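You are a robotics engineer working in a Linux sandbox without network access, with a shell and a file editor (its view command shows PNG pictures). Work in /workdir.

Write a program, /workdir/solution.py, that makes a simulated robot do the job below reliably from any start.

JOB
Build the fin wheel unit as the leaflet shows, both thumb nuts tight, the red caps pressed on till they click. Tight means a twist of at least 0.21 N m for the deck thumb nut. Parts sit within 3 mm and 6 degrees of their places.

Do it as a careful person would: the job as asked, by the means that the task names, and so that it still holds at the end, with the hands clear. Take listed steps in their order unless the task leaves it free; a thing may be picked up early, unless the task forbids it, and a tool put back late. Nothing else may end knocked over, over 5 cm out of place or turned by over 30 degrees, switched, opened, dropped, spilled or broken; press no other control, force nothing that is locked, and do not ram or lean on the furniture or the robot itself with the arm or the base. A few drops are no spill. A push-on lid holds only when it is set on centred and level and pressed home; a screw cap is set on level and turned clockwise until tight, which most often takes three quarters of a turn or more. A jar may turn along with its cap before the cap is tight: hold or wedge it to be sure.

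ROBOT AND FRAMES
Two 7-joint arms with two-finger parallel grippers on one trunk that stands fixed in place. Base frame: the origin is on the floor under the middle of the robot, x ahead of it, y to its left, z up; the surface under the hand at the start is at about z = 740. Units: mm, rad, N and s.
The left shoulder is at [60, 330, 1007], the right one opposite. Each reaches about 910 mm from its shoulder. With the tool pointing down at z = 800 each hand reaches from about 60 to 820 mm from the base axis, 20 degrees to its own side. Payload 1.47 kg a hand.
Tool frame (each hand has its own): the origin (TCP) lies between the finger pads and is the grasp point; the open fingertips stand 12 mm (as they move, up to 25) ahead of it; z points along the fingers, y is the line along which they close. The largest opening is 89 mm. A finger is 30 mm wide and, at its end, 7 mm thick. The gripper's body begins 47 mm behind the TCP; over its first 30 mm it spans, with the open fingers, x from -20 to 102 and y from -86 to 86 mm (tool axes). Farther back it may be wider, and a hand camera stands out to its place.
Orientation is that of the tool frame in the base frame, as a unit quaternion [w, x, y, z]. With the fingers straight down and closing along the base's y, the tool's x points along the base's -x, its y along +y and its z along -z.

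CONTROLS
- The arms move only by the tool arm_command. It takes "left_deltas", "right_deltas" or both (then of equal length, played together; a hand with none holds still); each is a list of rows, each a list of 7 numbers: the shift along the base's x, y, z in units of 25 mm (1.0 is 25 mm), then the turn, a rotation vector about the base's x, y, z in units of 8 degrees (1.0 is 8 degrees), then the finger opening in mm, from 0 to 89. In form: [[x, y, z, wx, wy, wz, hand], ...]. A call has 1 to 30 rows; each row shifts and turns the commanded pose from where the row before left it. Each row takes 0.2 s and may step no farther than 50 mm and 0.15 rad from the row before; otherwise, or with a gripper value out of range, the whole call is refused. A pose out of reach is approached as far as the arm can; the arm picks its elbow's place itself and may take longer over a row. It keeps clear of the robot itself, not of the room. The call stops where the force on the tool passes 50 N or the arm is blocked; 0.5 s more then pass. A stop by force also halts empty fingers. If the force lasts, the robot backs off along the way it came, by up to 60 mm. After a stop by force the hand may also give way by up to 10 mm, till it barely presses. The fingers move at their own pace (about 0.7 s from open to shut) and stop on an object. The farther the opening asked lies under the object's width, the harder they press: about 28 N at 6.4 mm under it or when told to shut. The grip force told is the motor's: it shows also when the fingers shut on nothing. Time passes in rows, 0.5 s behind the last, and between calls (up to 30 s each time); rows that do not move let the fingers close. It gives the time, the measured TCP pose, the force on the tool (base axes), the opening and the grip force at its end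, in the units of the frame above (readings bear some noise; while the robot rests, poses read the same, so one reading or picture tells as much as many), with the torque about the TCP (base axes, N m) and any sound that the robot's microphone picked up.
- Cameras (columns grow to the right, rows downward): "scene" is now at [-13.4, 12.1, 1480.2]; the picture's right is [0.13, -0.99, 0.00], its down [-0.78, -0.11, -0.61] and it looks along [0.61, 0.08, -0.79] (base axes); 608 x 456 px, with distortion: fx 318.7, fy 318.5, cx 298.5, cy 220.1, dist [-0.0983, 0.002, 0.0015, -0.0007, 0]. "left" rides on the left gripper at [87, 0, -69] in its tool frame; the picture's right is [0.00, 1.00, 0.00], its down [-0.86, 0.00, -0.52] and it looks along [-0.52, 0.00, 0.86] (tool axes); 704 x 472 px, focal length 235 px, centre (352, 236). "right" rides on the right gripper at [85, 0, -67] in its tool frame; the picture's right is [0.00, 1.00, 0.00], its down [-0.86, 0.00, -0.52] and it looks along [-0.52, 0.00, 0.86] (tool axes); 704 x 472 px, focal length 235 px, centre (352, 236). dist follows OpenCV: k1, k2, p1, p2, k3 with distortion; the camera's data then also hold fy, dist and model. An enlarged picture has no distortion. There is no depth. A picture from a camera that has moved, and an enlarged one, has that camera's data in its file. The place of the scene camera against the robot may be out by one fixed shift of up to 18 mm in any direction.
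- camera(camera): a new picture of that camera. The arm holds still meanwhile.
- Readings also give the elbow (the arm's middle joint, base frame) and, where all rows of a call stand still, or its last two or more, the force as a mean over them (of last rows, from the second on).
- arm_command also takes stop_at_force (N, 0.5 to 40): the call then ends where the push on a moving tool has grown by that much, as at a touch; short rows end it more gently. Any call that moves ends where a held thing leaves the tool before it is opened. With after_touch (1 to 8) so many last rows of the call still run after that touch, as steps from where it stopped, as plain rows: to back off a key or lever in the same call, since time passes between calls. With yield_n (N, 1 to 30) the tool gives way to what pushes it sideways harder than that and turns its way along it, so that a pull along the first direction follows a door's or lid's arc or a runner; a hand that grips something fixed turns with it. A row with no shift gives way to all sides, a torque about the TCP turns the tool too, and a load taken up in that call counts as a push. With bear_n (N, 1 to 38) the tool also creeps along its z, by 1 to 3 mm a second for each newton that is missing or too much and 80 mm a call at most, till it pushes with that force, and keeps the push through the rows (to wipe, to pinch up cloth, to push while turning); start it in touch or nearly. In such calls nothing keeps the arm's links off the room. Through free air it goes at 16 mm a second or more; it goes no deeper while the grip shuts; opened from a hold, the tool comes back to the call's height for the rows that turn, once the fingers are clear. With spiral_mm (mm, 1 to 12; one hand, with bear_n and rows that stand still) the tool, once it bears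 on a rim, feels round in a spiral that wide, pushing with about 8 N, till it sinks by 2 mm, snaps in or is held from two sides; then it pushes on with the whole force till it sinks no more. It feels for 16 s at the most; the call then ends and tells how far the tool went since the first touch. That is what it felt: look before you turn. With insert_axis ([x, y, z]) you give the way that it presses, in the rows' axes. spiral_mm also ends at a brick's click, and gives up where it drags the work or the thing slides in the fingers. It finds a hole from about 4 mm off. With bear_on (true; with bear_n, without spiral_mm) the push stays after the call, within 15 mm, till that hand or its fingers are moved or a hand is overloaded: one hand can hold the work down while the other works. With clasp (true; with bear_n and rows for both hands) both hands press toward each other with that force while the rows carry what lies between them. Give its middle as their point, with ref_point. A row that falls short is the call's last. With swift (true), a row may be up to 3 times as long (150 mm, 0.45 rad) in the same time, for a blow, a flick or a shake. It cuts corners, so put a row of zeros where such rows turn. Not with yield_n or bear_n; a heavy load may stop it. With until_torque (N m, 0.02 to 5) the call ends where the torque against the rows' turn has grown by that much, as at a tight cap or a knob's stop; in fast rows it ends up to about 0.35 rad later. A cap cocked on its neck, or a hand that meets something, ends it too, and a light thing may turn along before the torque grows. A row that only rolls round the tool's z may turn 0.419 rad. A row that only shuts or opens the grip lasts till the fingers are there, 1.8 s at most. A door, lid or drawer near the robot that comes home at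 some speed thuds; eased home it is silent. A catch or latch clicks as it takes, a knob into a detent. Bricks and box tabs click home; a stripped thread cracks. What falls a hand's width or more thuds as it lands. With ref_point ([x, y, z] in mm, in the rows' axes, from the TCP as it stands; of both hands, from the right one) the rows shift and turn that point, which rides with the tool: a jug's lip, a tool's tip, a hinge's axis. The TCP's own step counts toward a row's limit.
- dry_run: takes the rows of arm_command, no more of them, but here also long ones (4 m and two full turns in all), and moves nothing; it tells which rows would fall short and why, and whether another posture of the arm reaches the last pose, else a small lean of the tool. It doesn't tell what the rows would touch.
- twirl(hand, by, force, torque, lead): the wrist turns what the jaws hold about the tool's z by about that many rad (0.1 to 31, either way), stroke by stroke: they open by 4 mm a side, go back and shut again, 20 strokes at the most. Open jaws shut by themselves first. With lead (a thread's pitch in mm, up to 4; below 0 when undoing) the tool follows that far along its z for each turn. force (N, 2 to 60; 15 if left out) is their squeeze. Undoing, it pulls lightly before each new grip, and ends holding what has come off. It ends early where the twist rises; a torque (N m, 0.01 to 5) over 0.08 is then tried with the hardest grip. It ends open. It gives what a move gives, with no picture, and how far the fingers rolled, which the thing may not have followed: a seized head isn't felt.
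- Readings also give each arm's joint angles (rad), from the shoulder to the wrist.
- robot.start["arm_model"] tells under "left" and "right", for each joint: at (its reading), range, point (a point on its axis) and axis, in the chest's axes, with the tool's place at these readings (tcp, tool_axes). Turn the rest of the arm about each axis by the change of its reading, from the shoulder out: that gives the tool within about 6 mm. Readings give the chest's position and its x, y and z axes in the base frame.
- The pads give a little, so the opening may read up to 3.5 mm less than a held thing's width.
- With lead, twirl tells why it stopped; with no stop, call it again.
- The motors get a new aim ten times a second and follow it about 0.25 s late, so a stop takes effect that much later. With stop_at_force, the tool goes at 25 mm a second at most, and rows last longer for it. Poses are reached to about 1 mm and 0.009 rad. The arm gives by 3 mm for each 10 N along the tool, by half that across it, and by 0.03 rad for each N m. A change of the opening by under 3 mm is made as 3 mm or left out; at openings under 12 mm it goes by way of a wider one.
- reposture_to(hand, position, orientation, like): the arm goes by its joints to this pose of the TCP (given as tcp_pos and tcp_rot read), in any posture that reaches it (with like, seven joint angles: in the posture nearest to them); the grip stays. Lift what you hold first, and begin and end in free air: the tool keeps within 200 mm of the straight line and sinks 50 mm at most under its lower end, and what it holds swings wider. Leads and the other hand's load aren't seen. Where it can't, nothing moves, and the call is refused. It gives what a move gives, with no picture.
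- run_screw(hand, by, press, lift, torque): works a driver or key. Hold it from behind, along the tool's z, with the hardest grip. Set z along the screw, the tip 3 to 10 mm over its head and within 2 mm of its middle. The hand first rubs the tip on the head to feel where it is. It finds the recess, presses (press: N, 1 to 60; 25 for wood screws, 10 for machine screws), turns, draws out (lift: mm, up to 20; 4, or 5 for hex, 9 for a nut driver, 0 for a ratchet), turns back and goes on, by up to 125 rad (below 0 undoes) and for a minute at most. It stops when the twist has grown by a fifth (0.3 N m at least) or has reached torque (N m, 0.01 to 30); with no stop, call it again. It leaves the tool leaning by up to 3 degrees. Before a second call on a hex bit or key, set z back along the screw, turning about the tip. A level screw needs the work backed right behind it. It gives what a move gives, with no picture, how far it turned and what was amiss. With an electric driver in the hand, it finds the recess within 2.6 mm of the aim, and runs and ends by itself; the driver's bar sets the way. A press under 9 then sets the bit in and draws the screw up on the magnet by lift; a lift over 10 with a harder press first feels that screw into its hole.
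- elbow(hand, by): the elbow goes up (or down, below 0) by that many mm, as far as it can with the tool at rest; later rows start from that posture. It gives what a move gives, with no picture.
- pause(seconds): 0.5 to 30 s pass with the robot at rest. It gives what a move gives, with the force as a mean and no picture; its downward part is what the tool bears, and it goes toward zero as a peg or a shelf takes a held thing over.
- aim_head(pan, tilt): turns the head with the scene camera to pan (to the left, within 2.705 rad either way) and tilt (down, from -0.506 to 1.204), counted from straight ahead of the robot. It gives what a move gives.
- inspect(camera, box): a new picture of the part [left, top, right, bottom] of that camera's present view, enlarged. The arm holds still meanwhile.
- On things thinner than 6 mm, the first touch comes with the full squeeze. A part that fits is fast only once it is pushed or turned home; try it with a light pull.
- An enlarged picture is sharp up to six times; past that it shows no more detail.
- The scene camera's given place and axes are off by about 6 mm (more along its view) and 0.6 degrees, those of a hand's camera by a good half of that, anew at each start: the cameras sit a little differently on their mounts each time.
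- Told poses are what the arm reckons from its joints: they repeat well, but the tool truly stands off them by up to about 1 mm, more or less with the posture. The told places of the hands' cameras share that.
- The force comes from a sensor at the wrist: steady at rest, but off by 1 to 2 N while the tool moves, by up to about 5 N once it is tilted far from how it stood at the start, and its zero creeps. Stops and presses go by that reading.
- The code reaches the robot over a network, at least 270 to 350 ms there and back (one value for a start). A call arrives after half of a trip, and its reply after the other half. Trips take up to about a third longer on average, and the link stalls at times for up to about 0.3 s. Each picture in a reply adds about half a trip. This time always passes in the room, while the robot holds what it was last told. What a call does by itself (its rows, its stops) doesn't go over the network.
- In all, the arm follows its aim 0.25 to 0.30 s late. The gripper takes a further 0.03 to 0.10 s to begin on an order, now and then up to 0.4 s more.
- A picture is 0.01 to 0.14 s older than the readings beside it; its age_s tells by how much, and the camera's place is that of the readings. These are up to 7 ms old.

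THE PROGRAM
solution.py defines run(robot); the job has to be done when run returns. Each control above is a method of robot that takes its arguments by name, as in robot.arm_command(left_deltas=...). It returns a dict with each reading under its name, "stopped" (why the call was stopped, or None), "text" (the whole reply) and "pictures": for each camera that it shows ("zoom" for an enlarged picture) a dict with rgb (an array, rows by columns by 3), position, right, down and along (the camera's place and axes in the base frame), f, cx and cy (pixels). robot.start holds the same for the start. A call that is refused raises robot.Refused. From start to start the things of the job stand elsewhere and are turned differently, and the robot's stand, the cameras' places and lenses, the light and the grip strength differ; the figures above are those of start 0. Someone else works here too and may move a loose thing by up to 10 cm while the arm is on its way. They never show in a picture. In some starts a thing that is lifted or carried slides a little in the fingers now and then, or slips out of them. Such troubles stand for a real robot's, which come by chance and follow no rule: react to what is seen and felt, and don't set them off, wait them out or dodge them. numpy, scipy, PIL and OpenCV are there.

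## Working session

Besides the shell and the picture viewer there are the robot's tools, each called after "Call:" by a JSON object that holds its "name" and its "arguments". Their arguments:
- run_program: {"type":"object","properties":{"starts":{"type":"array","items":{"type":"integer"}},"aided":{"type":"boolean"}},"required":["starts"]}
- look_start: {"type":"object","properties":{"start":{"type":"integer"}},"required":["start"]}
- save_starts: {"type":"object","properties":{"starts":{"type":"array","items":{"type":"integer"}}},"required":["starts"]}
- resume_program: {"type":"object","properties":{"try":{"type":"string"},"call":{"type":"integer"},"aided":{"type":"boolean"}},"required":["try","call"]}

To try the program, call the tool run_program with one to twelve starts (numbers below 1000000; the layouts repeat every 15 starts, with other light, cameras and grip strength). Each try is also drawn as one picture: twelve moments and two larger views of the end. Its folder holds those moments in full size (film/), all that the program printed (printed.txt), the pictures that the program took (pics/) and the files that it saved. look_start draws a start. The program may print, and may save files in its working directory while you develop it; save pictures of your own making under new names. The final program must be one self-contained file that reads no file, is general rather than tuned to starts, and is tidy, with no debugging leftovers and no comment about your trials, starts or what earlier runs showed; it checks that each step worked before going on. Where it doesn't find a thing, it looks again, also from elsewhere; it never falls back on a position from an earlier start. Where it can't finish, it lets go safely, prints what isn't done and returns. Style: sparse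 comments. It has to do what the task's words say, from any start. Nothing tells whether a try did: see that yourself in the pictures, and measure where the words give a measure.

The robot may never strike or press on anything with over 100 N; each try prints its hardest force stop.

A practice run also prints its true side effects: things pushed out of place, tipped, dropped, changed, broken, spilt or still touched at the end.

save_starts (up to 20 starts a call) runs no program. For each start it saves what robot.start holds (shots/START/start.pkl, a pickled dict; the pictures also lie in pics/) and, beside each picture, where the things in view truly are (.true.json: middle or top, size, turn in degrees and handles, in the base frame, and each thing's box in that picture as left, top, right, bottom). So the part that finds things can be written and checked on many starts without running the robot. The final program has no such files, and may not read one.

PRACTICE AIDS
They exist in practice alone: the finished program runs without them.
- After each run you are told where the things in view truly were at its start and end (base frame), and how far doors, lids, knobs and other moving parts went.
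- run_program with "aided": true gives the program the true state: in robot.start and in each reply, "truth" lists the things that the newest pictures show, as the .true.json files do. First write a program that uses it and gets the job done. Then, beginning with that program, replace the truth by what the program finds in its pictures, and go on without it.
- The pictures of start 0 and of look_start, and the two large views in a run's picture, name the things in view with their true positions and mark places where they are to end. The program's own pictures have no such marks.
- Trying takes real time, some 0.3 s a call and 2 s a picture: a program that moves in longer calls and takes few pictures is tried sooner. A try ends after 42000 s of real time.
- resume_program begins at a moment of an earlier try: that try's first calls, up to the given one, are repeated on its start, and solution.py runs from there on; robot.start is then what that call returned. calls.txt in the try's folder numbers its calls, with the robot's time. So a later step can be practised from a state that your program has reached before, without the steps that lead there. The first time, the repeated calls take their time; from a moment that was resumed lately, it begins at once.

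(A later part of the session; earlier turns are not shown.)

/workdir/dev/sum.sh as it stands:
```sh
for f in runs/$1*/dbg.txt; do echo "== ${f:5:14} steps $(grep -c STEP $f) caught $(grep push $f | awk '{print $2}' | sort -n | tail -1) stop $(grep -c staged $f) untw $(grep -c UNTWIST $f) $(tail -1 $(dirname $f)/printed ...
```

Call:
{"name": "run_program", "arguments": {"starts": [8,21,0,2,7,9], "aided": true}}

```text
start 8: the program ran to its end; ended at 1232 s after 422 calls; force stops 0; side effects: none; picture: runs/031_start8/film.png
truly, at the start (base frame, mm): drive gear middle [570.0, -238.0, 763.0], turned -9.0 degrees; pulling wheel middle [771.0, 129.0, 747.0], turned 125.0 degrees; drive gear middle [629.0, -90.0, 763.0], turned 114.0 degrees; sealing wheel middle [475.0, 379.0, 747.0], turned 162.0 degrees; drive gear middle [760.0, -71.0, 763.0], turned 1.0 degrees; pulling wheel middle [540.0, 72.0, 747.0], turned 10.0 degrees; drive gear middle [768.0, 21.0, 763.0], turned 37.0 degrees; sealing wheel middle [534.0, 178.0, 747.0], turned 157.0 degrees; idler gear middle [498.0, -139.0, 751.0], turned 98.0 degrees; deck plate middle [666.0, 309.0, 751.0], turned -10.0 degrees; wheel cap middle [467.0, 182.0, 747.0], turned 48.0 degrees; wheel cap middle [767.0, 424.0, 747.0], turned 41.0 degrees; wheel cap middle [557.0, 481.0, 747.0], turned 97.0 degrees; wheel cap middle [685.0, 443.0, 747.0], turned -119.0 degrees; deck thumb nut middle [493.0, -217.0, 755.0], turned -114.0 degrees; deck thumb nut middle [722.0, -180.0, 755.0], turned 176.0 degrees
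truly, at the end (base frame, mm): drive gear middle [700.0, 55.0, 783.0], turned -4.0 degrees; pulling wheel middle [650.0, 145.0, 799.0], turned 135.0 degrees; drive gear middle [700.0, 145.0, 783.0], turned 136.0 degrees; sealing wheel middle [650.0, 55.0, 799.0], turned -176.0 degrees; drive gear middle [650.0, 145.0, 783.0], turned 16.0 degrees; pulling wheel middle [700.0, 144.0, 799.0], turned 76.0 degrees; drive gear middle [650.0, 55.0, 783.0], turned 64.0 degrees; sealing wheel middle [700.0, 55.0, 799.0], turned 176.0 degrees; idler gear middle [700.0, 100.0, 771.0], turned 86.0 degrees; deck plate middle [675.0, 100.0, 796.0], turned -90.0 degrees; wheel cap middle [700.0, 145.0, 813.0], turned 52.0 degrees; wheel cap middle [650.0, 55.0, 813.0], turned 9.0 degrees; wheel cap middle [700.0, 55.0, 813.0], turned 57.0 degrees; wheel cap middle [650.0, 145.0, 813.0], turned -147.0 degrees; deck thumb nut middle [675.0, 210.0, 805.0], turned -72.0 degrees; deck thumb nut middle [675.0, -10.0, 805.0], turned -180.0 degrees
The nut holds against 0.33 N m.
The nut holds against 0.28 N m.
The fin wheel unit is built.

start 21: the program ran to its end; ended at 1448 s after 563 calls; force stops 0; side effects: none; picture: runs/031_start21/film.png
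truly, at the start (base frame, mm): drive gear middle [582.0, 58.0, 763.0], turned -11.0 degrees; pulling wheel middle [558.0, -296.0, 747.0], turned -155.0 degrees; drive gear middle [439.0, -255.0, 763.0], turned -92.0 degrees; sealing wheel middle [498.0, 137.0, 747.0], turned -31.0 degrees; drive gear middle [785.0, -295.0, 763.0], turned -82.0 degrees; pulling wheel middle [444.0, 41.0, 747.0], turned 150.0 degrees; drive gear middle [672.0, -238.0, 763.0], turned -100.0 degrees; sealing wheel middle [797.0, 17.0, 747.0], turned -111.0 degrees; idler gear middle [609.0, -435.0, 751.0], turned -32.0 degrees; deck plate middle [662.0, 268.0, 751.0], turned 4.0 degrees; wheel cap middle [792.0, 408.0, 747.0], turned -9.0 degrees; wheel cap middle [581.0, 145.0, 747.0], turned -4.0 degrees; wheel cap middle [675.0, 422.0, 747.0], turned 129.0 degrees; wheel cap middle [844.0, 309.0, 747.0], turned 84.0 degrees; deck thumb nut middle [594.0, -113.0, 755.0], turned -68.0 degrees; deck thumb nut middle [468.0, -338.0, 755.0], turned -26.0 degrees
truly, at the end (base frame, mm): drive gear middle [650.0, 45.0, 783.0], turned -11.0 degrees; pulling wheel middle [650.0, 45.0, 799.0], turned 170.0 degrees; drive gear middle [700.0, 45.0, 783.0], turned -51.0 degrees; sealing wheel middle [700.0, -45.0, 799.0], turned -87.0 degrees; drive gear middle [650.0, -45.0, 783.0], turned -64.0 degrees; pulling wheel middle [700.0, 45.0, 799.0], turned 129.0 degrees; drive gear middle [700.0, -45.0, 783.0], turned -87.0 degrees; sealing wheel middle [650.0, -45.0, 799.0], turned -61.0 degrees; idler gear middle [700.0, 0.0, 771.0], turned 29.0 degrees; deck plate middle [675.0, 0.0, 796.0], turned -90.0 degrees; wheel cap middle [650.0, 45.0, 813.0], turned -41.0 degrees; wheel cap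 middle [700.0, 45.0, 813.0], turned -11.0 degrees; wheel cap middle [700.0, -45.0, 813.0], turned 89.0 degrees; wheel cap middle [650.0, -45.0, 813.0], turned -112.0 degrees; deck thumb nut middle [675.0, -110.0, 805.0], turned -127.0 degrees; deck thumb nut middle [675.0, 110.0, 805.0], turned -25.0 degrees
Looking again: the thumb nut slipped out
The nut holds against 0.26 N m.
The nut holds against 0.33 N m.
Looking again: the wheel cap slipped out
The fin wheel unit is built.

start 0: the program ran to its end; ended at 1043 s after 392 calls; force stops 0; side effects: none; picture: runs/031_start0/film.png
truly, at the start (base frame, mm): drive gear middle [586.0, -98.0, 763.0], turned 96.0 degrees; pulling wheel middle [780.0, -29.0, 747.0], turned 52.0 degrees; drive gear middle [625.0, -315.0, 763.0], turned 164.0 degrees; sealing wheel middle [561.0, 224.0, 747.0], turned -47.0 degrees; drive gear middle [556.0, -197.0, 763.0], turned -78.0 degrees; pulling wheel middle [505.0, -53.0, 747.0], turned 84.0 degrees; drive gear middle [723.0, -124.0, 763.0], turned -127.0 degrees; sealing wheel middle [525.0, 395.0, 747.0], turned -43.0 degrees; idler gear middle [585.0, 69.0, 751.0], turned -159.0 degrees; deck plate middle [680.0, 441.0, 751.0], turned -75.0 degrees; wheel cap middle [494.0, 193.0, 747.0], turned -60.0 degrees; wheel cap middle [490.0, 261.0, 747.0], turned -4.0 degrees; wheel cap middle [698.0, 254.0, 747.0], turned -116.0 degrees; wheel cap middle [774.0, 269.0, 747.0], turned -161.0 degrees; deck thumb nut middle [454.0, -246.0, 755.0], turned -140.0 degrees; deck thumb nut middle [547.0, -293.0, 755.0], turned -42.0 degrees
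truly, at the end (base frame, mm): drive gear middle [700.0, 145.0, 783.0], turned 77.0 degrees; pulling wheel middle [650.0, 145.0, 799.0], turned 82.0 degrees; drive gear middle [650.0, 145.0, 783.0], turned -158.0 degrees; sealing wheel middle [650.0, 55.0, 799.0], turned -15.0 degrees; drive gear middle [700.0, 55.0, 783.0], turned -89.0 degrees; pulling wheel middle [700.0, 145.0, 799.0], turned 137.0 degrees; drive gear middle [650.0, 55.0, 783.0], turned -135.0 degrees; sealing wheel middle [700.0, 55.0, 799.0], turned -90.0 degrees; idler gear middle [700.0, 100.0, 771.0], turned 165.0 degrees; deck plate middle [675.0, 100.0, 796.0], turned -90.0 degrees; wheel cap middle [700.0, 55.0, 813.0], turned -69.0 degrees; wheel cap middle [700.0, 145.0, 813.0], turned -13.0 degrees; wheel cap middle [650.0, 55.0, 813.0], turned 132.0 degrees; wheel cap middle [650.0, 145.0, 813.0], turned -177.0 degrees; deck thumb nut middle [675.0, 210.0, 805.0], turned -97.0 degrees; deck thumb nut middle [675.0, -10.0, 805.0], turned -26.0 degrees
The nut holds against 0.33 N m.
The nut holds against 0.33 N m.
The fin wheel unit is built.

start 2: the program ran to its end; ended at 1290 s after 450 calls; force stops 0; side effects: none; picture: runs/031_start2/film.png
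truly, at the start (base frame, mm): drive gear middle [837.0, -271.0, 763.0], turned 50.0 degrees; pulling wheel middle [547.0, -121.0, 747.0], turned 138.0 degrees; drive gear middle [485.0, -403.0, 763.0], turned 178.0 degrees; sealing wheel middle [489.0, 102.0, 747.0], turned -139.0 degrees; drive gear middle [726.0, 163.0, 763.0], turned -88.0 degrees; pulling wheel middle [706.0, -261.0, 747.0], turned -40.0 degrees; drive gear middle [768.0, -103.0, 763.0], turned -26.0 degrees; sealing wheel middle [560.0, -10.0, 747.0], turned 128.0 degrees; idler gear middle [660.0, -173.0, 751.0], turned 90.0 degrees; deck plate middle [610.0, 271.0, 751.0], turned -4.0 degrees; wheel cap middle [576.0, 165.0, 747.0], turned -141.0 degrees; wheel cap middle [510.0, 436.0, 747.0], turned 132.0 degrees; wheel cap middle [781.0, 306.0, 747.0], turned 95.0 degrees; wheel cap middle [757.0, 450.0, 747.0], turned -104.0 degrees; deck thumb nut middle [536.0, -194.0, 755.0], turned -55.0 degrees; deck thumb nut middle [593.0, -336.0, 755.0], turned -107.0 degrees
truly, at the end (base frame, mm): drive gear middle [700.0, -45.0, 783.0], turned 65.0 degrees; pulling wheel middle [700.0, 45.0, 799.0], turned 123.0 degrees; drive gear middle [700.0, 45.0, 783.0], turned -117.0 degrees; sealing wheel middle [700.0, -45.0, 799.0], turned -114.0 degrees; drive gear middle [650.0, 45.0, 783.0], turned -1.0 degrees; pulling wheel middle [650.0, 45.0, 799.0], turned -61.0 degrees; drive gear middle [650.0, -45.0, 783.0], turned -3.0 degrees; sealing wheel middle [650.0, -45.0, 799.0], turned 177.0 degrees; idler gear middle [700.0, 0.0, 771.0], turned 112.0 degrees; deck plate middle [675.0, 0.0, 796.0], turned -90.0 degrees; wheel cap middle [700.0, 45.0, 813.0], turned -149.0 degrees; wheel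 cap middle [700.0, -45.0, 813.0], turned 88.0 degrees; wheel cap middle [650.0, -45.0, 813.0], turned 28.0 degrees; wheel cap middle [650.0, 45.0, 813.0], turned -136.0 degrees; deck thumb nut middle [675.0, 110.0, 805.0], turned -31.0 degrees; deck thumb nut middle [675.0, -110.0, 805.0], turned -94.0 degrees
The nut holds against 0.23 N m.
The nut holds against 0.33 N m.
Looking again: the sealing wheel is not where it was seen
The fin wheel unit is built.

start 7: the program ran to its end; ended at 1611 s after 519 calls; force stops 0; side effects: none; picture: runs/031_start7/film.png
truly, at the start (base frame, mm): drive gear middle [552.0, -167.0, 763.0], turned -69.0 degrees; pulling wheel middle [455.0, 114.0, 747.0], turned 139.0 degrees; drive gear middle [739.0, -292.0, 763.0], turned 12.0 degrees; sealing wheel middle [473.0, 195.0, 747.0], turned -22.0 degrees; drive gear middle [777.0, -477.0, 763.0], turned 100.0 degrees; pulling wheel middle [480.0, -422.0, 747.0], turned -151.0 degrees; drive gear middle [761.0, -377.0, 763.0], turned -170.0 degrees; sealing wheel middle [445.0, 18.0, 747.0], turned -111.0 degrees; idler gear middle [626.0, -360.0, 751.0], turned 89.0 degrees; deck plate middle [655.0, 180.0, 751.0], turned -10.0 degrees; wheel cap middle [575.0, -12.0, 747.0], turned -62.0 degrees; wheel cap middle [779.0, 38.0, 747.0], turned 98.0 degrees; wheel cap middle [573.0, 326.0, 747.0], turned -131.0 degrees; wheel cap middle [658.0, 362.0, 747.0], turned 116.0 degrees; deck thumb nut middle [758.0, -222.0, 755.0], turned -2.0 degrees; deck thumb nut middle [899.0, -382.0, 755.0], turned -134.0 degrees
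truly, at the end (base frame, mm): drive gear middle [700.0, -145.0, 783.0], turned -38.0 degrees; pulling wheel middle [700.0, -55.0, 799.0], turned 131.0 degrees; drive gear middle [650.0, -55.0, 783.0], turned 48.0 degrees; sealing wheel middle [650.0, -145.0, 799.0], turned -59.0 degrees; drive gear middle [650.0, -145.0, 783.0], turned 120.0 degrees; pulling wheel middle [650.0, -55.0, 799.0], turned -132.0 degrees; drive gear middle [700.0, -55.0, 783.0], turned -109.0 degrees; sealing wheel middle [700.0, -145.0, 799.0], turned -158.0 degrees; idler gear middle [700.0, -100.0, 771.0], turned 147.0 degrees; deck plate middle [674.0, -101.0, 796.0], turned -90.0 degrees; wheel cap middle [700.0, -55.0, 813.0], turned -74.0 degrees; wheel cap middle [650.0, -145.0, 813.0], turned 131.0 degrees; wheel cap middle [700.0, -145.0, 813.0], turned -167.0 degrees; wheel cap middle [650.0, -55.0, 813.0], turned 81.0 degrees; deck thumb nut middle [675.0, -210.0, 805.0], turned 5.0 degrees; deck thumb nut middle [675.0, 10.0, 805.0], turned -140.0 degrees
The nut holds against 0.22 N m.
The nut holds against 0.19 N m, where the pads slip.
Looking again: the wheel cap is not where it was seen
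The fin wheel unit is built.

start 9: the program ran to its end; ended at 1152 s after 414 calls; force stops 0; side effects: none; picture: runs/031_start9/film.png
truly, at the start (base frame, mm): drive gear middle [494.0, 64.0, 763.0], turned 108.0 degrees; pulling wheel middle [556.0, -178.0, 747.0], turned -87.0 degrees; drive gear middle [667.0, -348.0, 763.0], turned -91.0 degrees; sealing wheel middle [558.0, 168.0, 747.0], turned -116.0 degrees; drive gear middle [569.0, -340.0, 763.0], turned -12.0 degrees; pulling wheel middle [524.0, -63.0, 747.0], turned -134.0 degrees; drive gear middle [764.0, -276.0, 763.0], turned -170.0 degrees; sealing wheel middle [783.0, 113.0, 747.0], turned 99.0 degrees; idler gear middle [770.0, -79.0, 751.0], turned -20.0 degrees; deck plate middle [666.0, 300.0, 751.0], turned -1.0 degrees; wheel cap middle [734.0, 397.0, 747.0], turned -159.0 degrees; wheel cap middle [463.0, 155.0, 747.0], turned 61.0 degrees; wheel cap middle [495.0, 322.0, 747.0], turned 130.0 degrees; wheel cap middle [714.0, 476.0, 747.0], turned 154.0 degrees; deck thumb nut middle [667.0, -112.0, 755.0], turned -15.0 degrees; deck thumb nut middle [539.0, -254.0, 755.0], turned -88.0 degrees
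truly, at the end (base frame, mm): drive gear middle [700.0, 95.0, 783.0], turned 78.0 degrees; pulling wheel middle [650.0, 95.0, 799.0], turned -82.0 degrees; drive gear middle [650.0, 5.0, 783.0], turned -92.0 degrees; sealing wheel middle [700.0, 4.0, 799.0], turned -110.0 degrees; drive gear middle [700.0, 4.0, 783.0], turned 10.0 degrees; pulling wheel middle [700.0, 95.0, 799.0], turned -102.0 degrees; drive gear middle [650.0, 95.0, 783.0], turned -142.0 degrees; sealing wheel middle [650.0, 5.0, 799.0], turned 148.0 degrees; deck plate middle [675.0, 50.0, 796.0], turned -90.0 degrees; wheel cap middle [650.0, 95.0, 813.0], turned 177.0 degrees; wheel cap middle [700.0, 95.0, 813.0], turned 65.0 degrees; wheel cap middle [700.0, 5.0, 813.0], turned 102.0 degrees; wheel cap middle [650.0, 5.0, 813.0], turned 114.0 degrees; deck thumb nut middle [675.0, -60.0, 805.0], turned -88.0 degrees; deck thumb nut middle [675.0, 160.0, 805.0], turned -35.0 degrees
The nut holds against 0.33 N m.
The nut holds against 0.33 N m.
The fin wheel unit is built.
```

```bash
cd /workdir; sh dev/sum.sh 031 4; for s in 7 2 21 8 0; do echo "== $s"; grep -E "twirl|twist " runs/031_start$s/dbg.txt | cut -c1-200; done
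```

```text
== 031_start0/dbg steps 16 caught 1 stop 0 untw 1 The fin wheel unit is built.
== 031_start2/dbg steps 17 caught 2 stop 0 untw 0 The fin wheel unit is built.
RETRY the sealing wheel is not where it was seen
== 031_start21/db steps 20 caught 1 stop 2 untw 0 The fin wheel unit is built.
  STOP stopped in row 7 (left hand): the held thing left the tool; the commanded pose is now the measured one [540.5  -0.1 870.7]
RETRY the thumb nut slipped out
  HEARD heard: thud ; stopped in row 7 (left hand): the held thing left the tool; the commanded pose is now the measured one [648.5  93.2 862.7]
  STOP stopped in row 7 (left hand): the held thing left the tool; the commanded pose is now the measured one [648.5  93.2 862.7]
== 031_start7/dbg steps 19 caught 3 stop 2 untw 0 The fin wheel unit is built.
RETRY the wheel cap is not where it was seen
== 031_start8/dbg steps 16 caught 2 stop 0 untw 0 The fin wheel unit is built.
== 031_start9/dbg steps 17 caught 1 stop 1 untw 1 The fin wheel unit is built.
== 7
  twirl [675.    8.8 832.6] None [(-120.0, 809.0)]
  twirl [676.    8.7 830.2] None [(71.0, 806.0)]
  twirl [675.5   8.6 829.1] it turns too hard, or the strokes slip, at about 0.29 N m [(-134.0, 805.0)]
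  twirl [676.8   9.7 830.1] None [(-138.0, 805.0)]
  twist 9 0.22 -0.03 [(-139.0, 805.0)]
  twirl [674.9   7.6 830.1] None [(-140.0, 805.0)]
  twist 9 0.22 -0.03 [(-140.0, 805.0)]
  twirl [ 674.7 -211.7  834.1] None [(13.0, 809.0)]
  twirl [ 675.  -211.4  831.6] None [(-167.0, 806.0)]
  twirl [ 675.2 -211.6  829.7] it turns too hard, or the strokes slip, at about 0.22 N m [(11.0, 805.0)]
  twirl [ 674.6 -210.8  829.8] None [(7.0, 805.0)]
  twist 9 0.2 -0.02 [(7.0, 805.0)]
  twirl [ 675.  -211.7  830.1] None [(5.0, 805.0)]
  twist 9 0.19 -0.01 [(5.0, 805.0)]
== 2
  twirl [674.8 109.5 833.3] None [(-7.0, 809.0)]
  twirl [674.4 109.7 831. ] None [(165.0, 806.0)]
  twirl [675.1 109.6 830.1] it turns too hard, or the strokes slip, at about 0.28 N m [(-30.0, 805.0)]
  twirl [675.7 109.  830. ] the twist at the wrist rose to the torque asked for [(-28.0, 805.0)]
  twist 9 0.23 -0.02 [(-29.0, 805.0)]
  twirl [674.4 109.7 830.4] the twist at the wrist rose to the torque asked for [(-31.0, 805.0)]
  twist 9 0.23 -0.02 [(-31.0, 805.0)]
  twirl [ 675.4 -110.3  832.2] None [(-85.0, 809.0)]
  twirl [ 674.4 -110.8  829. ] None [(107.0, 806.0)]
  twirl [ 674.4 -110.7  826.6] None [(-92.0, 805.0)]
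  twirl [ 674.5 -111.   825.7] the twist at the wrist rose to the torque asked for [(-94.0, 805.0)]
== 21
  twirl [675.1 110.2 833.4] None [(-11.0, 809.0)]
  twirl [674.9 110.4 831. ] None [(169.0, 806.0)]
  twirl [674.5 110.4 829.9] it turns too hard, or the strokes slip, at about 0.29 N m [(-24.0, 805.0)]
  twirl [674.3 110.9 829.5] None [(-25.0, 805.0)]
  twist 5 0.26 0.01 [(-25.0, 805.0)]
  twirl [ 674.7 -110.5  834.7] None [(-118.0, 809.0)]
  twirl [ 675.2 -110.4  832.7] None [(74.0, 806.0)]
  twirl [ 674.1 -110.6  832.6] the twist at the wrist rose to the torque asked for [(-127.0, 805.0)]
== 8
  twirl [675.5 210.5 833.3] None [(-63.0, 809.0)]
  twirl [675.8 210.3 830.7] None [(118.0, 806.0)]
  twirl [675.4 210.5 829.2] the twist at the wrist rose to the torque asked for [(-72.0, 805.0)]
  twirl [675.3 -10.2 832.7] None [(-148.0, 809.0)]
  twirl [674.  -10.4 829.8] None [(24.0, 806.0)]
  twirl [675.4 -10.2 828.6] it turns too hard, or the strokes slip, at about 0.30 N m [(-173.0, 805.0)]
  twirl [675.2 -10.3 828.1] None [(-177.0, 805.0)]
  twist 9 0.23 0.0 [(-178.0, 805.0)]
  twirl [674.9  -9.4 829.1] None [(-179.0, 805.0)]
  twist 1 0.28 0.0 [(-180.0, 805.0)]
== 0
  twirl [674.9 210.8 832.7] None [(-97.0, 809.0)]
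  twirl [675.1 210.4 830.7] None [(82.0, 806.0)]
  twirl [675.5 210.2 829.9] the twist at the wrist rose to the torque asked for [(-97.0, 805.0)]
  twirl [675.2 -10.4 833.8] None [(-8.0, 809.0)]
  twirl [675.5 -10.4 830.2] None [(172.0, 806.0)]
  twirl [676.5 -10.7 828.9] the twist at the wrist rose to the torque asked for [(-26.0, 805.0)]
```

```bash
cd /workdir && cat dev/x_nut.py | head -70; grep -h "parked" runs/031*/dbg.txt | head -12; ls runs/031_start7
```

```text
def run(robot):
    s = robot.start
    side = min(('left', 'right'), key=lambda k: abs(s[k + '_tcp_pos'][0] - 675))
    def yaw():
        t = robot.inspect(camera=side, box=[300, 200, 400, 300])['truth']
        return [x['yaw'] for x in t if 'nut' in x['name'] and abs(x['centre'][1] + 60) < 9]
    def show(tag, r, y=True): dbg(tag, np.array(r[side + '_ft_torque'])[2], round(np.degrees(r[side + '_joint angles'][6]), 1), y and yaw(), dbg_text(r)[:110])
    def go(rows, **k): return robot.arm_command(**{side + '_deltas': rows}, **k)
    go([[0, 0, 0, 0, 0, 1, 40]] * 24)
    go([[0] * 7])
    show('turn', go([[0, 0, -.001, 0, 0, -1, 0]] * 22))
    for k in range(16):
        show('step', go([[0, 0, 0, 0, 0, -.125, 0]]))
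    go([[0] * 6 + [40]]); go([[0, 0, 0, 0, 0, 1, 40]] * 15)
    for k in range(3):
        show('tw', robot.twirl(hand=side, by=6, force=60, torque=.33))
    for k in range(3):
        go([[0, 0, 0, 0, 0, 1, 40]] * 12 if k else [[0] * 6 + [40]]); go([[0] * 7])
        show('swift', go([[0, 0, 0, 0, 0, -3, 0]] * 4, swift=True)); go([[0] * 6 + [40]])
    go([[0] * 7])
    for k in range(3):
        show('shake', go([[0, 0, 0, 0, 0, -1.5, 0], [0] * 7, [0, 0, 0, 0, 0, -1.5, 0], [0] * 7], swift=True))
    go([[0] * 6 + [40]])
  parked left [0.346, -0.154, -1.0, 2.149, -0.141, 1.086, 0.112]
  parked right [-0.358, -0.091, -0.323, 2.155, -0.033, 1.072, 0.033]
  parked left [0.764, -0.438, -1.307, 2.138, -0.463, 1.162, 0.374]
  parked right [-0.656, -0.082, -0.035, 2.155, 0.0, 1.073, 0.003]
  parked left [-0.204, -0.096, -0.473, 2.154, -0.047, 1.079, 0.044]
  parked right [0.454, -0.195, -1.091, 2.154, -0.195, 1.089, 0.162]
  parked left [0.239, -0.141, -0.895, 2.161, -0.12, 1.07, 0.106]
  parked right [0.056, -0.127, -0.721, 2.162, -0.094, 1.075, 0.079]
  parked left [-0.298, -0.093, -0.382, 2.161, -0.033, 1.072, 0.03]
  parked right [-0.127, -0.103, -0.543, 2.162, -0.061, 1.066, 0.056]
  parked left [-0.117, -0.099, -0.557, 2.154, -0.061, 1.077, 0.054]
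  parked right [0.447, -0.192, -1.079, 2.154, -0.192, 1.086, 0.161]
calls.txt
dbg.txt
exam.pkl
film
film.png
pics
printed.txt
solution.py
v001.jpg
views.pkl
```

```bash
cd /workdir && for r in 023 024 025 026; do echo "== $r"; cut -c1-130 runs/${r}_start19/dbg.txt | head -45; done; grep -E "twirl|twist " runs/027_start19/dbg.txt | cut -c1-200
```

```text
== 023
start [674.8 -60.  830. ] [0.4 0.  0.4] [0.02 0.07 0.03] 41.6 0.0 0.661 fingers rolled: 3.63 ; strokes: 4 ; stopped: it turns too 
shut [674.8 -60.  830.1] [0.5 0.2 0.4] [-0.09  0.11  0.09] 28.2 22.5 0.661 
turn [674.8 -60.  830.1] [ 0.8 -0.3  0.4] [0.09 0.11 0.19] 28.2 22.9 0.689 
turn [674.8 -60.  830. ] [ 0.8 -0.2  0.3] [0.07 0.1  0.19] 28.2 22.9 0.721 
turn [674.8 -60.  830. ] [ 0.8 -0.1  0.3] [0.03 0.11 0.17] 27.5 23.0 0.75 
turn [674.9 -60.  830. ] [1.2 0.2 0.3] [0.01 0.12 0.17] 27.5 22.6 0.784 
turn [674.8 -60.  830. ] [ 0.3 -0.4  0.3] [0.08 0.09 0.18] 27.5 22.8 0.812 
turn [674.8 -60.  830. ] [ 0.6 -0.4  0.4] [0.04 0.1  0.22] 27.5 22.8 0.848 
turn [674.8 -60.  830. ] [ 1.1 -0.1  0.3] [0.04 0.1  0.19] 27.5 22.5 0.88 
turn [674.8 -60.  829.9] [ 0.9 -0.3  0.4] [0.1  0.06 0.2 ] 28.2 22.9 0.913 
turn [674.8 -60.  829.9] [ 1.4 -0.1  0.3] [0.11 0.06 0.17] 28.2 23.0 0.944 
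fast [675.1 -60.3 829.9] [ 1.3 -0.6  0.3] [0.1  0.04 0.15] 27.5 23.0 1.333 
open [675.  -59.8 830.1] [ 0.4 -0.2  0.4] [0.05 0.06 0.03] 37.8 0.1 1.342 
back [674.5 -59.5 830.5] [0.4 0.  0.4] [0.01 0.07 0.04] 37.8 0.1 0.569 
shut [674.8 -59.9 830.3] [ 0.5 -0.2  0.3] [0.02 0.08 0.1 ] 27.5 23.0 0.571 
until [675.  -60.1 830.2] [ 0.  -0.6  0.3] [0.02 0.06 0.17] 28.2 22.0 1.204 
open [675.  -60.1 830.3] [ 0.4 -0.1  0.3] [0.04 0.07 0.03] 37.8 0.1 1.206 
tw [675.3 -60.5 829.7] [ 0.5 -0.1  0.3] [0.03 0.08 0.03] 41.9 0.0 0.942 fingers rolled: 6.004 ; strokes: 6
tw [675.2 -60.4 829.5] [ 0.6 -0.2  0.2] [0.03 0.09 0.03] 41.6 0.2 0.681 fingers rolled: 6.004 ; strokes: 4
tw [674.9 -60.4 829. ] [ 0.6 -0.2  0.3] [0.06 0.1  0.03] 41.9 0.0 0.405 fingers rolled: 6.004 ; strokes: 6
== 024
start [674.8 -60.  830. ] [0.4 0.  0.4] [0.02 0.07 0.03] 41.6 0.0 0.661 [(-8.0, 805.0)] fingers rolled: 3.63 ; strokes: 4 ; stoppe
until0.15 [675.1 -60.1 830. ] [1.1 0.2 0.4] [0.05 0.11 0.06] 27.5 22.9 0.803 [(-8.0, 805.0)] stopped in row 6 (right hand): the to
until0.19 [674.9 -60.1 829.9] [ 0.3 -0.5  0.5] [0.02 0.08 0.16] 28.2 22.6 0.922 [(-9.0, 805.0)] 
until0.22 [674.7 -60.  829.7] [ 0.  -0.4  0.8] [-0.01  0.1   0.16] 28.2 22.8 0.935 [(-9.0, 805.0)] 
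until0.25 [674.5 -59.9 830.3] [ 0.4 -0.3  0.5] [0.04 0.08 0.19] 28.2 22.9 0.942 [(-9.0, 805.0)] 
until0.28 [674.6 -59.9 829.7] [ 0.6 -0.1  0.3] [0.01 0.09 0.19] 28.2 23.2 0.939 [(-9.0, 805.0)] 
touch [675.3 -60.  845.6] [ 0.3 -0.6  1.3] [0.02 0.11 0.03] 13.4 0.1 0.695 [(-9.0, 805.0)] stopped in row 8 (right hand): the forc
bear [677.1 -56.9 845.1] [-9.6 -2.1 30.2] [-0.25  0.51 -0.02] 14.4 1.0 0.696 [(-9.0, 805.0)] 
turn [678.9 -57.5 845.5] [-4.2 -2.1 29.6] [-0.18  0.64  0.06] 14.4 1.3 0.853 [(-11.0, 805.0)] 
turn [680.3 -59.5 845.2] [-4.3 -4.2 30.8] [-0.18  0.66  0.1 ] 14.7 3.0 1.012 [(-12.0, 805.0)] 
turn [680.9 -61.9 845.2] [-3.2 -6.2 30.9] [-0.15  0.65  0.16] 14.7 3.4 1.168 [(-14.0, 805.0)] 
turn [681.4 -65.9 845.5] [ -3.7 -10.1  30.5] [-0.17  0.63  0.21] 15.4 3.5 1.484 [(-15.0, 805.0)] 
up [675.1 -60.1 858.1] [0.5 0.  0.7] [0.02 0.08 0.02] 13.4 0.1 1.499 [(-15.0, 805.0)] 
== 025
start 830.7 0.02 41.9 0.0 161.2 [-179.0] fingers rolled: 15.708 ; strokes: 6
shut 830.9 0.02 28.2 22.8 101.9 [-179.0] 
turn 830.9 0.05 28.2 23.1 109.1 [173.0] 
turn 830.8 0.04 28.2 22.7 116.7 [165.0] 
turn 830.8 0.04 28.2 23.2 124.0 [158.0] 
turn 830.8 0.02 28.2 23.0 131.5 [149.0] 
turn 830.8 0.03 28.2 22.6 138.7 [142.0] 
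turn 830.7 0.01 28.2 23.0 146.3 [134.0] 
turn 830.7 0.0 28.2 23.8 153.6 [126.0] 
turn 830.7 0.02 28.2 22.7 160.9 [118.0] 
turn 830.6 0.03 28.2 22.7 168.4 [110.0] 
turn 830.6 0.03 28.2 23.5 175.2 [102.0] 
turn 830.6 0.02 28.2 22.5 175.2 [94.0] 
turn 830.6 0.01 27.5 22.6 175.1 [88.0] 
turn 830.5 0.0 27.5 23.2 175.6 [87.0] right hand out of reach, approached as far as the arm can: row 1 (row 1: joint 7 at its end 
turn 830.5 0.0 27.5 22.7 175.7 [87.0] right hand out of reach, approached as far as the arm can: row 1 (row 1: joint 7 at its end 
turn 830.5 0.02 27.5 22.7 175.6 [87.0] right hand out of reach, approached as far as the arm can: row 1 (row 1: joint 7 at its end
turn 830.5 0.01 27.5 22.7 175.6 [87.0] right hand out of reach, approached as far as the arm can: row 1 (row 1: joint 7 at its end
shut 831.1 0.0 28.2 22.3 46.7 [87.0] 
turn 831.1 0.04 28.2 23.3 54.8 [79.0] 
turn 831.1 0.03 28.2 22.5 62.9 [71.0] 
turn 831.0 0.04 28.2 23.0 70.8 [64.0] 
turn 831.0 0.04 28.2 23.2 78.8 [56.0] 
turn 831.0 0.05 28.2 22.8 86.9 [48.0] 
turn 830.9 0.05 28.2 22.0 94.8 [40.0] 
turn 830.9 0.03 28.2 22.9 103.1 [31.0] 
turn 830.9 0.05 28.2 22.2 111.2 [23.0] 
turn 830.8 0.03 28.2 22.8 119.3 [15.0] 
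turn 830.8 0.04 28.2 22.8 127.0 [8.0] 
turn 830.8 0.04 28.2 22.9 135.2 [-1.0] 
turn 830.7 0.17 28.2 23.0 142.8 [-8.0] 
turn 830.3 0.16 28.2 22.7 150.9 [-9.0] 
turn 830.3 0.2 28.2 22.8 159.2 [-9.0] 
turn 830.2 0.12 27.5 22.7 167.0 [-9.0] 
turn 830.3 0.14 28.2 23.1 175.3 [-9.0] 
shut 830.5 0.02 27.5 23.2 46.6 [-9.0] 
turn 830.6 0.21 28.2 23.2 54.7 [-9.0] 
turn 830.5 0.18 27.5 22.4 62.7 [-9.0] 
turn 830.5 0.08 28.2 23.1 70.7 [-9.0] 
turn 831.0 0.11 27.5 23.1 78.7 [-9.0] 
turn 830.9 0.13 28.2 23.1 86.8 [-10.0] 
turn 830.8 0.09 27.5 23.1 94.8 [-10.0] 
turn 830.8 0.2 28.2 23.6 102.9 [-10.0] 
turn 830.9 0.19 27.5 22.7 110.9 [-10.0] 
turn 830.9 0.14 28.2 22.8 119.2 [-10.0] 
== 026
turn 0.05 146.4 [5.0] 
step 0.05 147.7 [4.0] 
step 0.05 148.5 [3.0] 
step 0.05 149.4 [2.0] 
step 0.04 150.3 [1.0] 
step 0.05 151.2 [0.0] 
step 0.05 152.1 [-1.0] 
step 0.07 152.9 [-1.0] 
step 0.07 153.8 [-2.0] 
step 0.11 154.8 [-3.0] 
step 0.1 155.5 [-4.0] 
step 0.15 156.6 [-5.0] 
step 0.1 157.6 [-5.0] 
step 0.08 158.5 [-6.0] 
step 0.18 159.1 [-7.0] 
step 0.2 159.9 [-7.0] 
step 0.21 160.8 [-7.0] 
tw 0.03 34.6 [-10.0] fingers rolled: 6.004 ; strokes: 4
tw 0.03 19.3 [-11.0] fingers rolled: 6.004 ; strokes: 4
tw 0.03 3.9 [-12.0] fingers rolled: 6.004 ; strokes: 4
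swift 0.19 93.2 [-12.0] 
swift 0.15 93.1 [-12.0] 
swift 0.21 93.0 [-12.0] 
shake 0.08 115.4 [-12.0] 
shake 0.17 137.4 [-12.0] 
shake 0.11 159.6 [-12.0] 
  twirl [675.  160.6 832.5] None [(156.0, 809.0)]
  twirl [675.1 160.1 829.4] None [(-21.0, 806.0)]
  twirl [675.  159.2 828.6] None [(144.0, 805.0)]
  twirl [675.1 160.2 827.5] None [(143.0, 805.0)]
  twirl [675.6 160.2 827. ] it turns too hard, or the strokes slip, at about 0.25 N m [(143.0, 805.0)]
  twirl [675.4 160.1 827.5] None [(142.0, 805.0)]
  twist 9 0.19 -0.05 [(142.0, 805.0)]
  twirl [674.3 160.1 827.6] None [(141.0, 805.0)]
  twist 9 0.16 -0.05 [(141.0, 805.0)]
  twirl [675.2 -59.7 833.5] None [(7.0, 809.0)]
  twirl [674.8 -60.  830.8] None [(-175.0, 806.0)]
  twirl [675.1 -60.2 830.5] it turns too hard, or the strokes slip, at about 0.25 N m [(-4.0, 805.0)]
  twirl [674.9 -60.3 830.3] None [(-6.0, 805.0)]
  twist 9 0.21 0.03 [(-7.0, 805.0)]
  twirl [675.1 -61.2 829.7] None [(-8.0, 805.0)]
  twist 9 0.19 0.03 [(-8.0, 805.0)]
```

```bash
cd /workdir && grep -n -B2 -A3 twirl runs/031_start7/calls.txt | awk '{print $1,$2,$4}' | tr '\n' ';' | cut -c1-1500; echo; grep -n twirl runs/027_start19/calls.txt | awk '{print $1}' | tr '\n' ' '; echo; grep -n twirl runs/031_start0/calls.txt | awk '{print $1}' | tr '\n' ' '
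```

```text
197-197 422.7 arm_command;198-198 423.8 arm_command;199:199 486.8 twirl;200-200 487.2 inspect;201:201 548.3 twirl;202-202 548.7 inspect;203:203 607.0 twirl;204-204 607.3 inspect;205:205 667.5 twirl;206-206 667.9 inspect;207-207 673.1 arm_command;208-208 674.7 arm_command;--  ;219-219 687.7 arm_command;220-220 688.0 inspect;221:221 750.9 twirl;222-222 751.3 inspect;223-223 756.6 arm_command;224-224 758.1 arm_command;--  ;270-270 833.2 arm_command;271-271 834.4 arm_command;272:272 897.6 twirl;273-273 898.0 inspect;274:274 958.9 twirl;275-275 959.3 inspect;276:276 1029.1 twirl;277-277 1029.5 inspect;278:278 1105.4 twirl;279-279 1105.8 inspect;280-280 1108.5 arm_command;281-281 1109.8 arm_command;--  ;292-292 1122.6 arm_command;293-293 1123.0 inspect;294:294 1184.9 twirl;295-295 1185.3 inspect;296-296 1190.8 arm_command;297-297 1192.1 arm_command;

221:221 223:223 225:225 227:227 229:229 231:231 247:247 282:282 284:284 286:286 288:288 304:304 
167:167 169:169 171:171 192:192 194:194 196:196 
```

```bash
cd /workdir && cat > dev/nutlib.py <<'EOF'
import numpy as np
np.set_printoptions(precision=2, suppress=True, linewidth=200)
_log = open("dbg.txt", "w")
def dbg(*a):
    _log.write(" ".join(map(str, a)) + "\n"); _log.flush()
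class N:
    def __init__(s, robot):
        s.robot = robot; st = robot.start
        s.side = min(('left', 'right'), key=lambda k: abs(st[k + '_tcp_pos'][0] - 675))
        s.last = st; s.p0 = np.array(st[s.side + '_tcp_pos'])
    def get(s, k): return np.array(s.last[s.side + '_' + k])
    def yaw(s):
        t = s.robot.inspect(camera=s.side, box=[300, 200, 400, 300])['truth']
        return [x['yaw'] for x in t if 'nut' in x['name'] and np.hypot(*(np.array(x['centre']) - s.p0)[:2]) < 12]
    def show(s, tag, y=True):
        txt = ' ; '.join(l for l in s.last['text'].splitlines() if not l.startswith(('left', 'right', 'chest', 'head', 'time')))
        dbg(tag, 'T', s.get('ft_torque')[2], 'F', s.get('ft_force'), 'w', s.get('gripper_width'), s.get('gripper_force'), 'j7', round(np.degrees(s.get('joint angles')[6]), 1), s.get('tcp_pos') - s.p0, s.yaw() if y else '', txt[:110])
    def go(s, rows, **k):
        s.last = s.robot.arm_command(**{s.side + '_deltas': [[float(v) for v in r] for r in rows]}, **k)
    def roll(s, deg, opening, rate=8., **k):
        n = int(np.ceil(abs(deg) / rate))
        for i in range(0, n, 30): s.go([[0, 0, 0, 0, 0, deg / n / 8, opening]] * min(30, n - i), **k)
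    def fingers(s, o): s.go([[0] * 6 + [o]])
    def twirl(s, **k): s.last = s.robot.twirl(hand=s.side, **k)
    def j7(s): return np.degrees(s.get('joint angles')[6])
    def rewind(s, to=-60):
        s.fingers(40); s.roll(s.j7() - to, 40, 20)
EOF
cat dev/nutlib.py > solution.py; cat >> solution.py <<'EOF'
def run(robot):
    n = N(robot); n.show('start')
    n.rewind(0); n.show('rewound'); n.fingers(0); n.show('shut')
    n.roll(40, 0, 4); n.show('undone'); n.fingers(40); n.fingers(0)
    y = n.yaw()[0]
    n.roll(-(y - 24), 0, 4); n.show('near')
    for k in range(24):
        n.roll(-1, 0); n.show('step')
    n.rewind(); n.show('open')
    for k in range(6):
        n.twirl(by=6, force=60, torque=.33); n.show('tw6')
EOF
```

```text
(no output)
```

Call:
{"name": "resume_program", "arguments": {"try": "031_start7", "call": 276, "aided": true}}

```text
start 7: the program ran to its end; ended at 1287 s after 76 calls; force stops 0; side effects: none; picture: runs/032_start7/film.png
truly, at the start (base frame, mm): drive gear middle [552.0, -167.0, 763.0], turned -69.0 degrees; pulling wheel middle [455.0, 114.0, 747.0], turned 139.0 degrees; drive gear middle [739.0, -292.0, 763.0], turned 12.0 degrees; sealing wheel middle [473.0, 195.0, 747.0], turned -22.0 degrees; drive gear middle [777.0, -477.0, 763.0], turned 100.0 degrees; pulling wheel middle [480.0, -422.0, 747.0], turned -151.0 degrees; drive gear middle [761.0, -377.0, 763.0], turned -170.0 degrees; sealing wheel middle [445.0, 18.0, 747.0], turned -111.0 degrees; idler gear middle [626.0, -360.0, 751.0], turned 89.0 degrees; deck plate middle [655.0, 180.0, 751.0], turned -10.0 degrees; wheel cap middle [575.0, -12.0, 747.0], turned -62.0 degrees; wheel cap middle [779.0, 38.0, 747.0], turned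 98.0 degrees; wheel cap middle [573.0, 326.0, 747.0], turned -131.0 degrees; wheel cap middle [658.0, 362.0, 747.0], turned 116.0 degrees; deck thumb nut middle [758.0, -222.0, 755.0], turned -2.0 degrees; deck thumb nut middle [899.0, -382.0, 755.0], turned -134.0 degrees
truly, at the end (base frame, mm): drive gear middle [700.0, -145.0, 783.0], turned -38.0 degrees; pulling wheel middle [455.0, 114.0, 747.0], turned 139.0 degrees; drive gear middle [650.0, -55.0, 783.0], turned 48.0 degrees; sealing wheel middle [473.0, 195.0, 747.0], turned -22.0 degrees; drive gear middle [650.0, -145.0, 783.0], turned 121.0 degrees; pulling wheel middle [480.0, -422.0, 747.0], turned -151.0 degrees; drive gear middle [700.0, -55.0, 783.0], turned -109.0 degrees; sealing wheel middle [445.0, 18.0, 747.0], turned -111.0 degrees; idler gear middle [700.0, -100.0, 771.0], turned 147.0 degrees; deck plate middle [674.0, -101.0, 796.0], turned -90.0 degrees; wheel cap middle [575.0, -12.0, 747.0], turned -62.0 degrees; wheel cap middle [779.0, 38.0, 747.0], turned 98.0 degrees; wheel cap middle [573.0, 326.0, 747.0], turned -131.0 degrees; wheel cap middle [658.0, 362.0, 747.0], turned 116.0 degrees; deck thumb nut middle [675.0, -210.0, 805.0], turned 5.0 degrees; deck thumb nut middle [675.0, 10.0, 805.0], turned -140.0 degrees
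```

```bash
cd /workdir; cut -c1-170 runs/032_start7/dbg.txt
```

```text
start T -0.02 F [ 0.8 -0.3  0.4] w 41.6 0.1 j7 45.9 [0. 0. 0.] [11.0] fingers rolled: 9.913 ; strokes: 8 ; stopped: it turns too hard, or the strokes slip, at about 0.22 
rewound T -0.01 F [ 0.5 -0.3  0.7] w 38.7 0.0 j7 3.6 [-0.1  0.5  0. ] [11.0] 
shut T 0.04 F [ 0.5 -0.4  0.8] w 27.6 20.3 j7 3.8 [ 0.   0.2 -0.2] [11.0] 
undone T -0.01 F [ 0.1 -0.4  0.6] w 27.6 19.5 j7 -33.5 [-0.1  0.3 -0.1] [49.0] 
near T 0.0 F [ 0.6 -0.5  0.4] w 27.6 20.1 j7 -10.4 [ 0.   0.2 -0.2] [24.0] 
step T 0.01 F [ 0.6 -0.1  0.5] w 27.6 20.4 j7 -9.6 [ 0.   0.2 -0.2] [24.0] 
step T 0.0 F [ 0.3 -0.1  0.5] w 27.6 19.4 j7 -8.6 [ 0.   0.2 -0.2] [23.0] 
step T 0.02 F [ 0.3 -0.3  0.4] w 27.6 19.9 j7 -7.6 [ 0.   0.2 -0.2] [21.0] 
step T 0.01 F [ 0.3 -0.1  0.6] w 27.6 19.8 j7 -6.6 [ 0.   0.2 -0.2] [20.0] 
step T 0.02 F [ 0.7 -0.4  0.6] w 27.6 20.1 j7 -5.8 [ 0.   0.2 -0.2] [19.0] 
step T 0.03 F [ 0.6 -0.7  0.2] w 27.6 20.0 j7 -4.7 [ 0.   0.2 -0.2] [18.0] 
step T 0.0 F [ 0.7 -1.   0.6] w 27.6 20.1 j7 -4.1 [ 0.   0.2 -0.2] [18.0] 
step T 0.02 F [ 0.8 -0.3  0.5] w 27.6 20.4 j7 -3.2 [ 0.   0.2 -0.2] [17.0] 
step T 0.07 F [ 0.8 -0.7  0.5] w 27.6 19.5 j7 -2.2 [ 0.   0.2 -0.2] [16.0] 
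step T -0.05 F [ 1.  -0.5  0.4] w 27.6 19.9 j7 -1.3 [ 0.   0.2 -0.2] [15.0] 
step T 0.08 F [ 0.5 -0.6  0.5] w 27.6 19.3 j7 -0.5 [ 0.   0.1 -0.2] [14.0] 
step T 0.04 F [ 0.7 -0.5  0.6] w 27.6 19.8 j7 0.3 [ 0.   0.1 -0.2] [13.0] 
step T 0.12 F [ 0.6 -0.4  0.6] w 27.6 20.1 j7 1.1 [ 0.   0.1 -0.2] [13.0] 
step T 0.18 F [ 0.4 -0.3  0.5] w 27.6 19.9 j7 2.1 [ 0.   0.1 -0.2] [12.0] 
step T 0.17 F [ 0.5 -0.5  0.5] w 27.6 20.2 j7 2.9 [ 0.   0.1 -0.3] [12.0] 
step T 0.17 F [ 0.7 -0.3  1. ] w 27.6 20.3 j7 4.0 [ 0.   0.1 -0.3] [12.0] 
step T 0.19 F [ 0.6 -0.4  0.6] w 27.6 20.4 j7 4.8 [ 0.   0.  -0.3] [11.0] 
step T 0.13 F [ 0.6 -0.1  0.5] w 28.1 20.1 j7 5.6 [ 0.   0.  -0.3] [11.0] 
step T 0.11 F [ 0.7 -0.6  0.9] w 28.1 20.3 j7 6.4 [ 0.   0.  -0.3] [11.0] 
step T 0.16 F [ 0.9 -0.2  0.8] w 28.1 20.1 j7 7.5 [ 0.   0.  -0.3] [11.0] 
step T 0.16 F [ 0.8 -0.4  0.8] w 28.1 19.4 j7 8.5 [ 0.   0.  -0.3] [11.0] 
step T 0.13 F [ 0.3 -0.1  0.8] w 28.1 19.7 j7 9.4 [ 0.   0.  -0.3] [11.0] 
step T 0.15 F [ 0.2 -0.1  0.9] w 28.1 19.4 j7 10.1 [ 0.   0.  -0.4] [10.0] 
step T 0.15 F [ 0.4 -0.3  0.8] w 28.1 20.3 j7 11.3 [ 0.   0.  -0.4] [10.0] 
open T -0.01 F [ 0.2 -0.3  0.8] w 39.5 0.1 j7 -54.5 [0.  0.3 0.5] [10.0] 
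tw6 T -0.02 F [ 0.3 -0.2  0.2] w 42.1 0.0 j7 95.5 [-0.4 -0.7  0.7] [9.0] fingers rolled: 6.004 ; strokes: 3
tw6 T -0.02 F [0.6 0.1 0.8] w 41.6 0.1 j7 80.0 [ 0.  -0.1  0.5] [8.0] fingers rolled: 6.004 ; strokes: 3
tw6 T -0.01 F [ 0.5 -0.1  1. ] w 42.1 0.2 j7 65.1 [-0.6 -0.1  0.1] [6.0] fingers rolled: 6.004 ; strokes: 4
tw6 T -0.01 F [0.6 0.  0.7] w 42.1 0.1 j7 49.8 [-0.6 -0.2  0.1] [6.0] fingers rolled: 6.004 ; strokes: 4
tw6 T -0.02 F [0.4 0.4 0.3] w 42.1 0.1 j7 34.9 [-0.7 -0.2  0.5] [5.0] fingers rolled: 6.004 ; strokes: 4
tw6 T -0.02 F [0.6 0.2 0.7] w 42.1 0.0 j7 19.5 [-0.8 -0.3  0.5] [5.0] fingers rolled: 6.004 ; strokes: 4
```

```bash
cd /workdir && head -2 runs/032_start7/calls.txt; tail -3 runs/032_start7/calls.txt; cat dev/nutlib.py > solution.py; cat >> solution.py <<'EOF'
def run(robot):
    n = N(robot); n.show('start')
    n.rewind(60); n.show('rewound'); n.fingers(0); n.show('shut')
    for k in range(24):
        n.roll(1, 0); n.show('undo')
    n.roll(60, 0, 4); n.show('undo more')
    n.fingers(40)
EOF
```

```text
1 6.8 s arm_command
2 8.8 s arm_command
350 1254.6 s inspect
351 1286.7 s twirl
352 1287.0 s inspect
```

Call:
{"name": "resume_program", "arguments": {"try": "032_start7", "call": 351, "aided": true}}

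```text
start 7: the program ran to its end; ended at 1342 s after 57 calls; force stops 0; side effects: none; picture: runs/033_start7/film.png
truly, at the start (base frame, mm): drive gear middle [552.0, -167.0, 763.0], turned -69.0 degrees; pulling wheel middle [455.0, 114.0, 747.0], turned 139.0 degrees; drive gear middle [739.0, -292.0, 763.0], turned 12.0 degrees; sealing wheel middle [473.0, 195.0, 747.0], turned -22.0 degrees; drive gear middle [777.0, -477.0, 763.0], turned 100.0 degrees; pulling wheel middle [480.0, -422.0, 747.0], turned -151.0 degrees; drive gear middle [761.0, -377.0, 763.0], turned -170.0 degrees; sealing wheel middle [445.0, 18.0, 747.0], turned -111.0 degrees; idler gear middle [626.0, -360.0, 751.0], turned 89.0 degrees; deck plate middle [655.0, 180.0, 751.0], turned -10.0 degrees; wheel cap middle [575.0, -12.0, 747.0], turned -62.0 degrees; wheel cap middle [779.0, 38.0, 747.0], turned 98.0 degrees; wheel cap middle [573.0, 326.0, 747.0], turned -131.0 degrees; wheel cap middle [658.0, 362.0, 747.0], turned 116.0 degrees; deck thumb nut middle [758.0, -222.0, 755.0], turned -2.0 degrees; deck thumb nut middle [899.0, -382.0, 755.0], turned -134.0 degrees
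truly, at the end (base frame, mm): drive gear middle [700.0, -145.0, 783.0], turned -38.0 degrees; pulling wheel middle [455.0, 114.0, 747.0], turned 139.0 degrees; drive gear middle [650.0, -55.0, 783.0], turned 48.0 degrees; sealing wheel middle [473.0, 195.0, 747.0], turned -22.0 degrees; drive gear middle [650.0, -145.0, 783.0], turned 121.0 degrees; pulling wheel middle [480.0, -422.0, 747.0], turned -151.0 degrees; drive gear middle [700.0, -55.0, 783.0], turned -109.0 degrees; sealing wheel middle [445.0, 18.0, 747.0], turned -111.0 degrees; deck plate middle [674.0, -101.0, 796.0], turned -90.0 degrees; wheel cap middle [575.0, -12.0, 747.0], turned -62.0 degrees; wheel cap middle [779.0, 38.0, 747.0], turned 98.0 degrees; wheel cap middle [573.0, 326.0, 747.0], turned -131.0 degrees; wheel cap middle [658.0, 362.0, 747.0], turned 116.0 degrees; deck thumb nut middle [675.0, -210.0, 805.0], turned 7.0 degrees; deck thumb nut middle [675.0, 10.0, 805.0], turned -140.0 degrees; leaflet middle [922.0, -107.0, 873.0], turned -93.0 degrees
```

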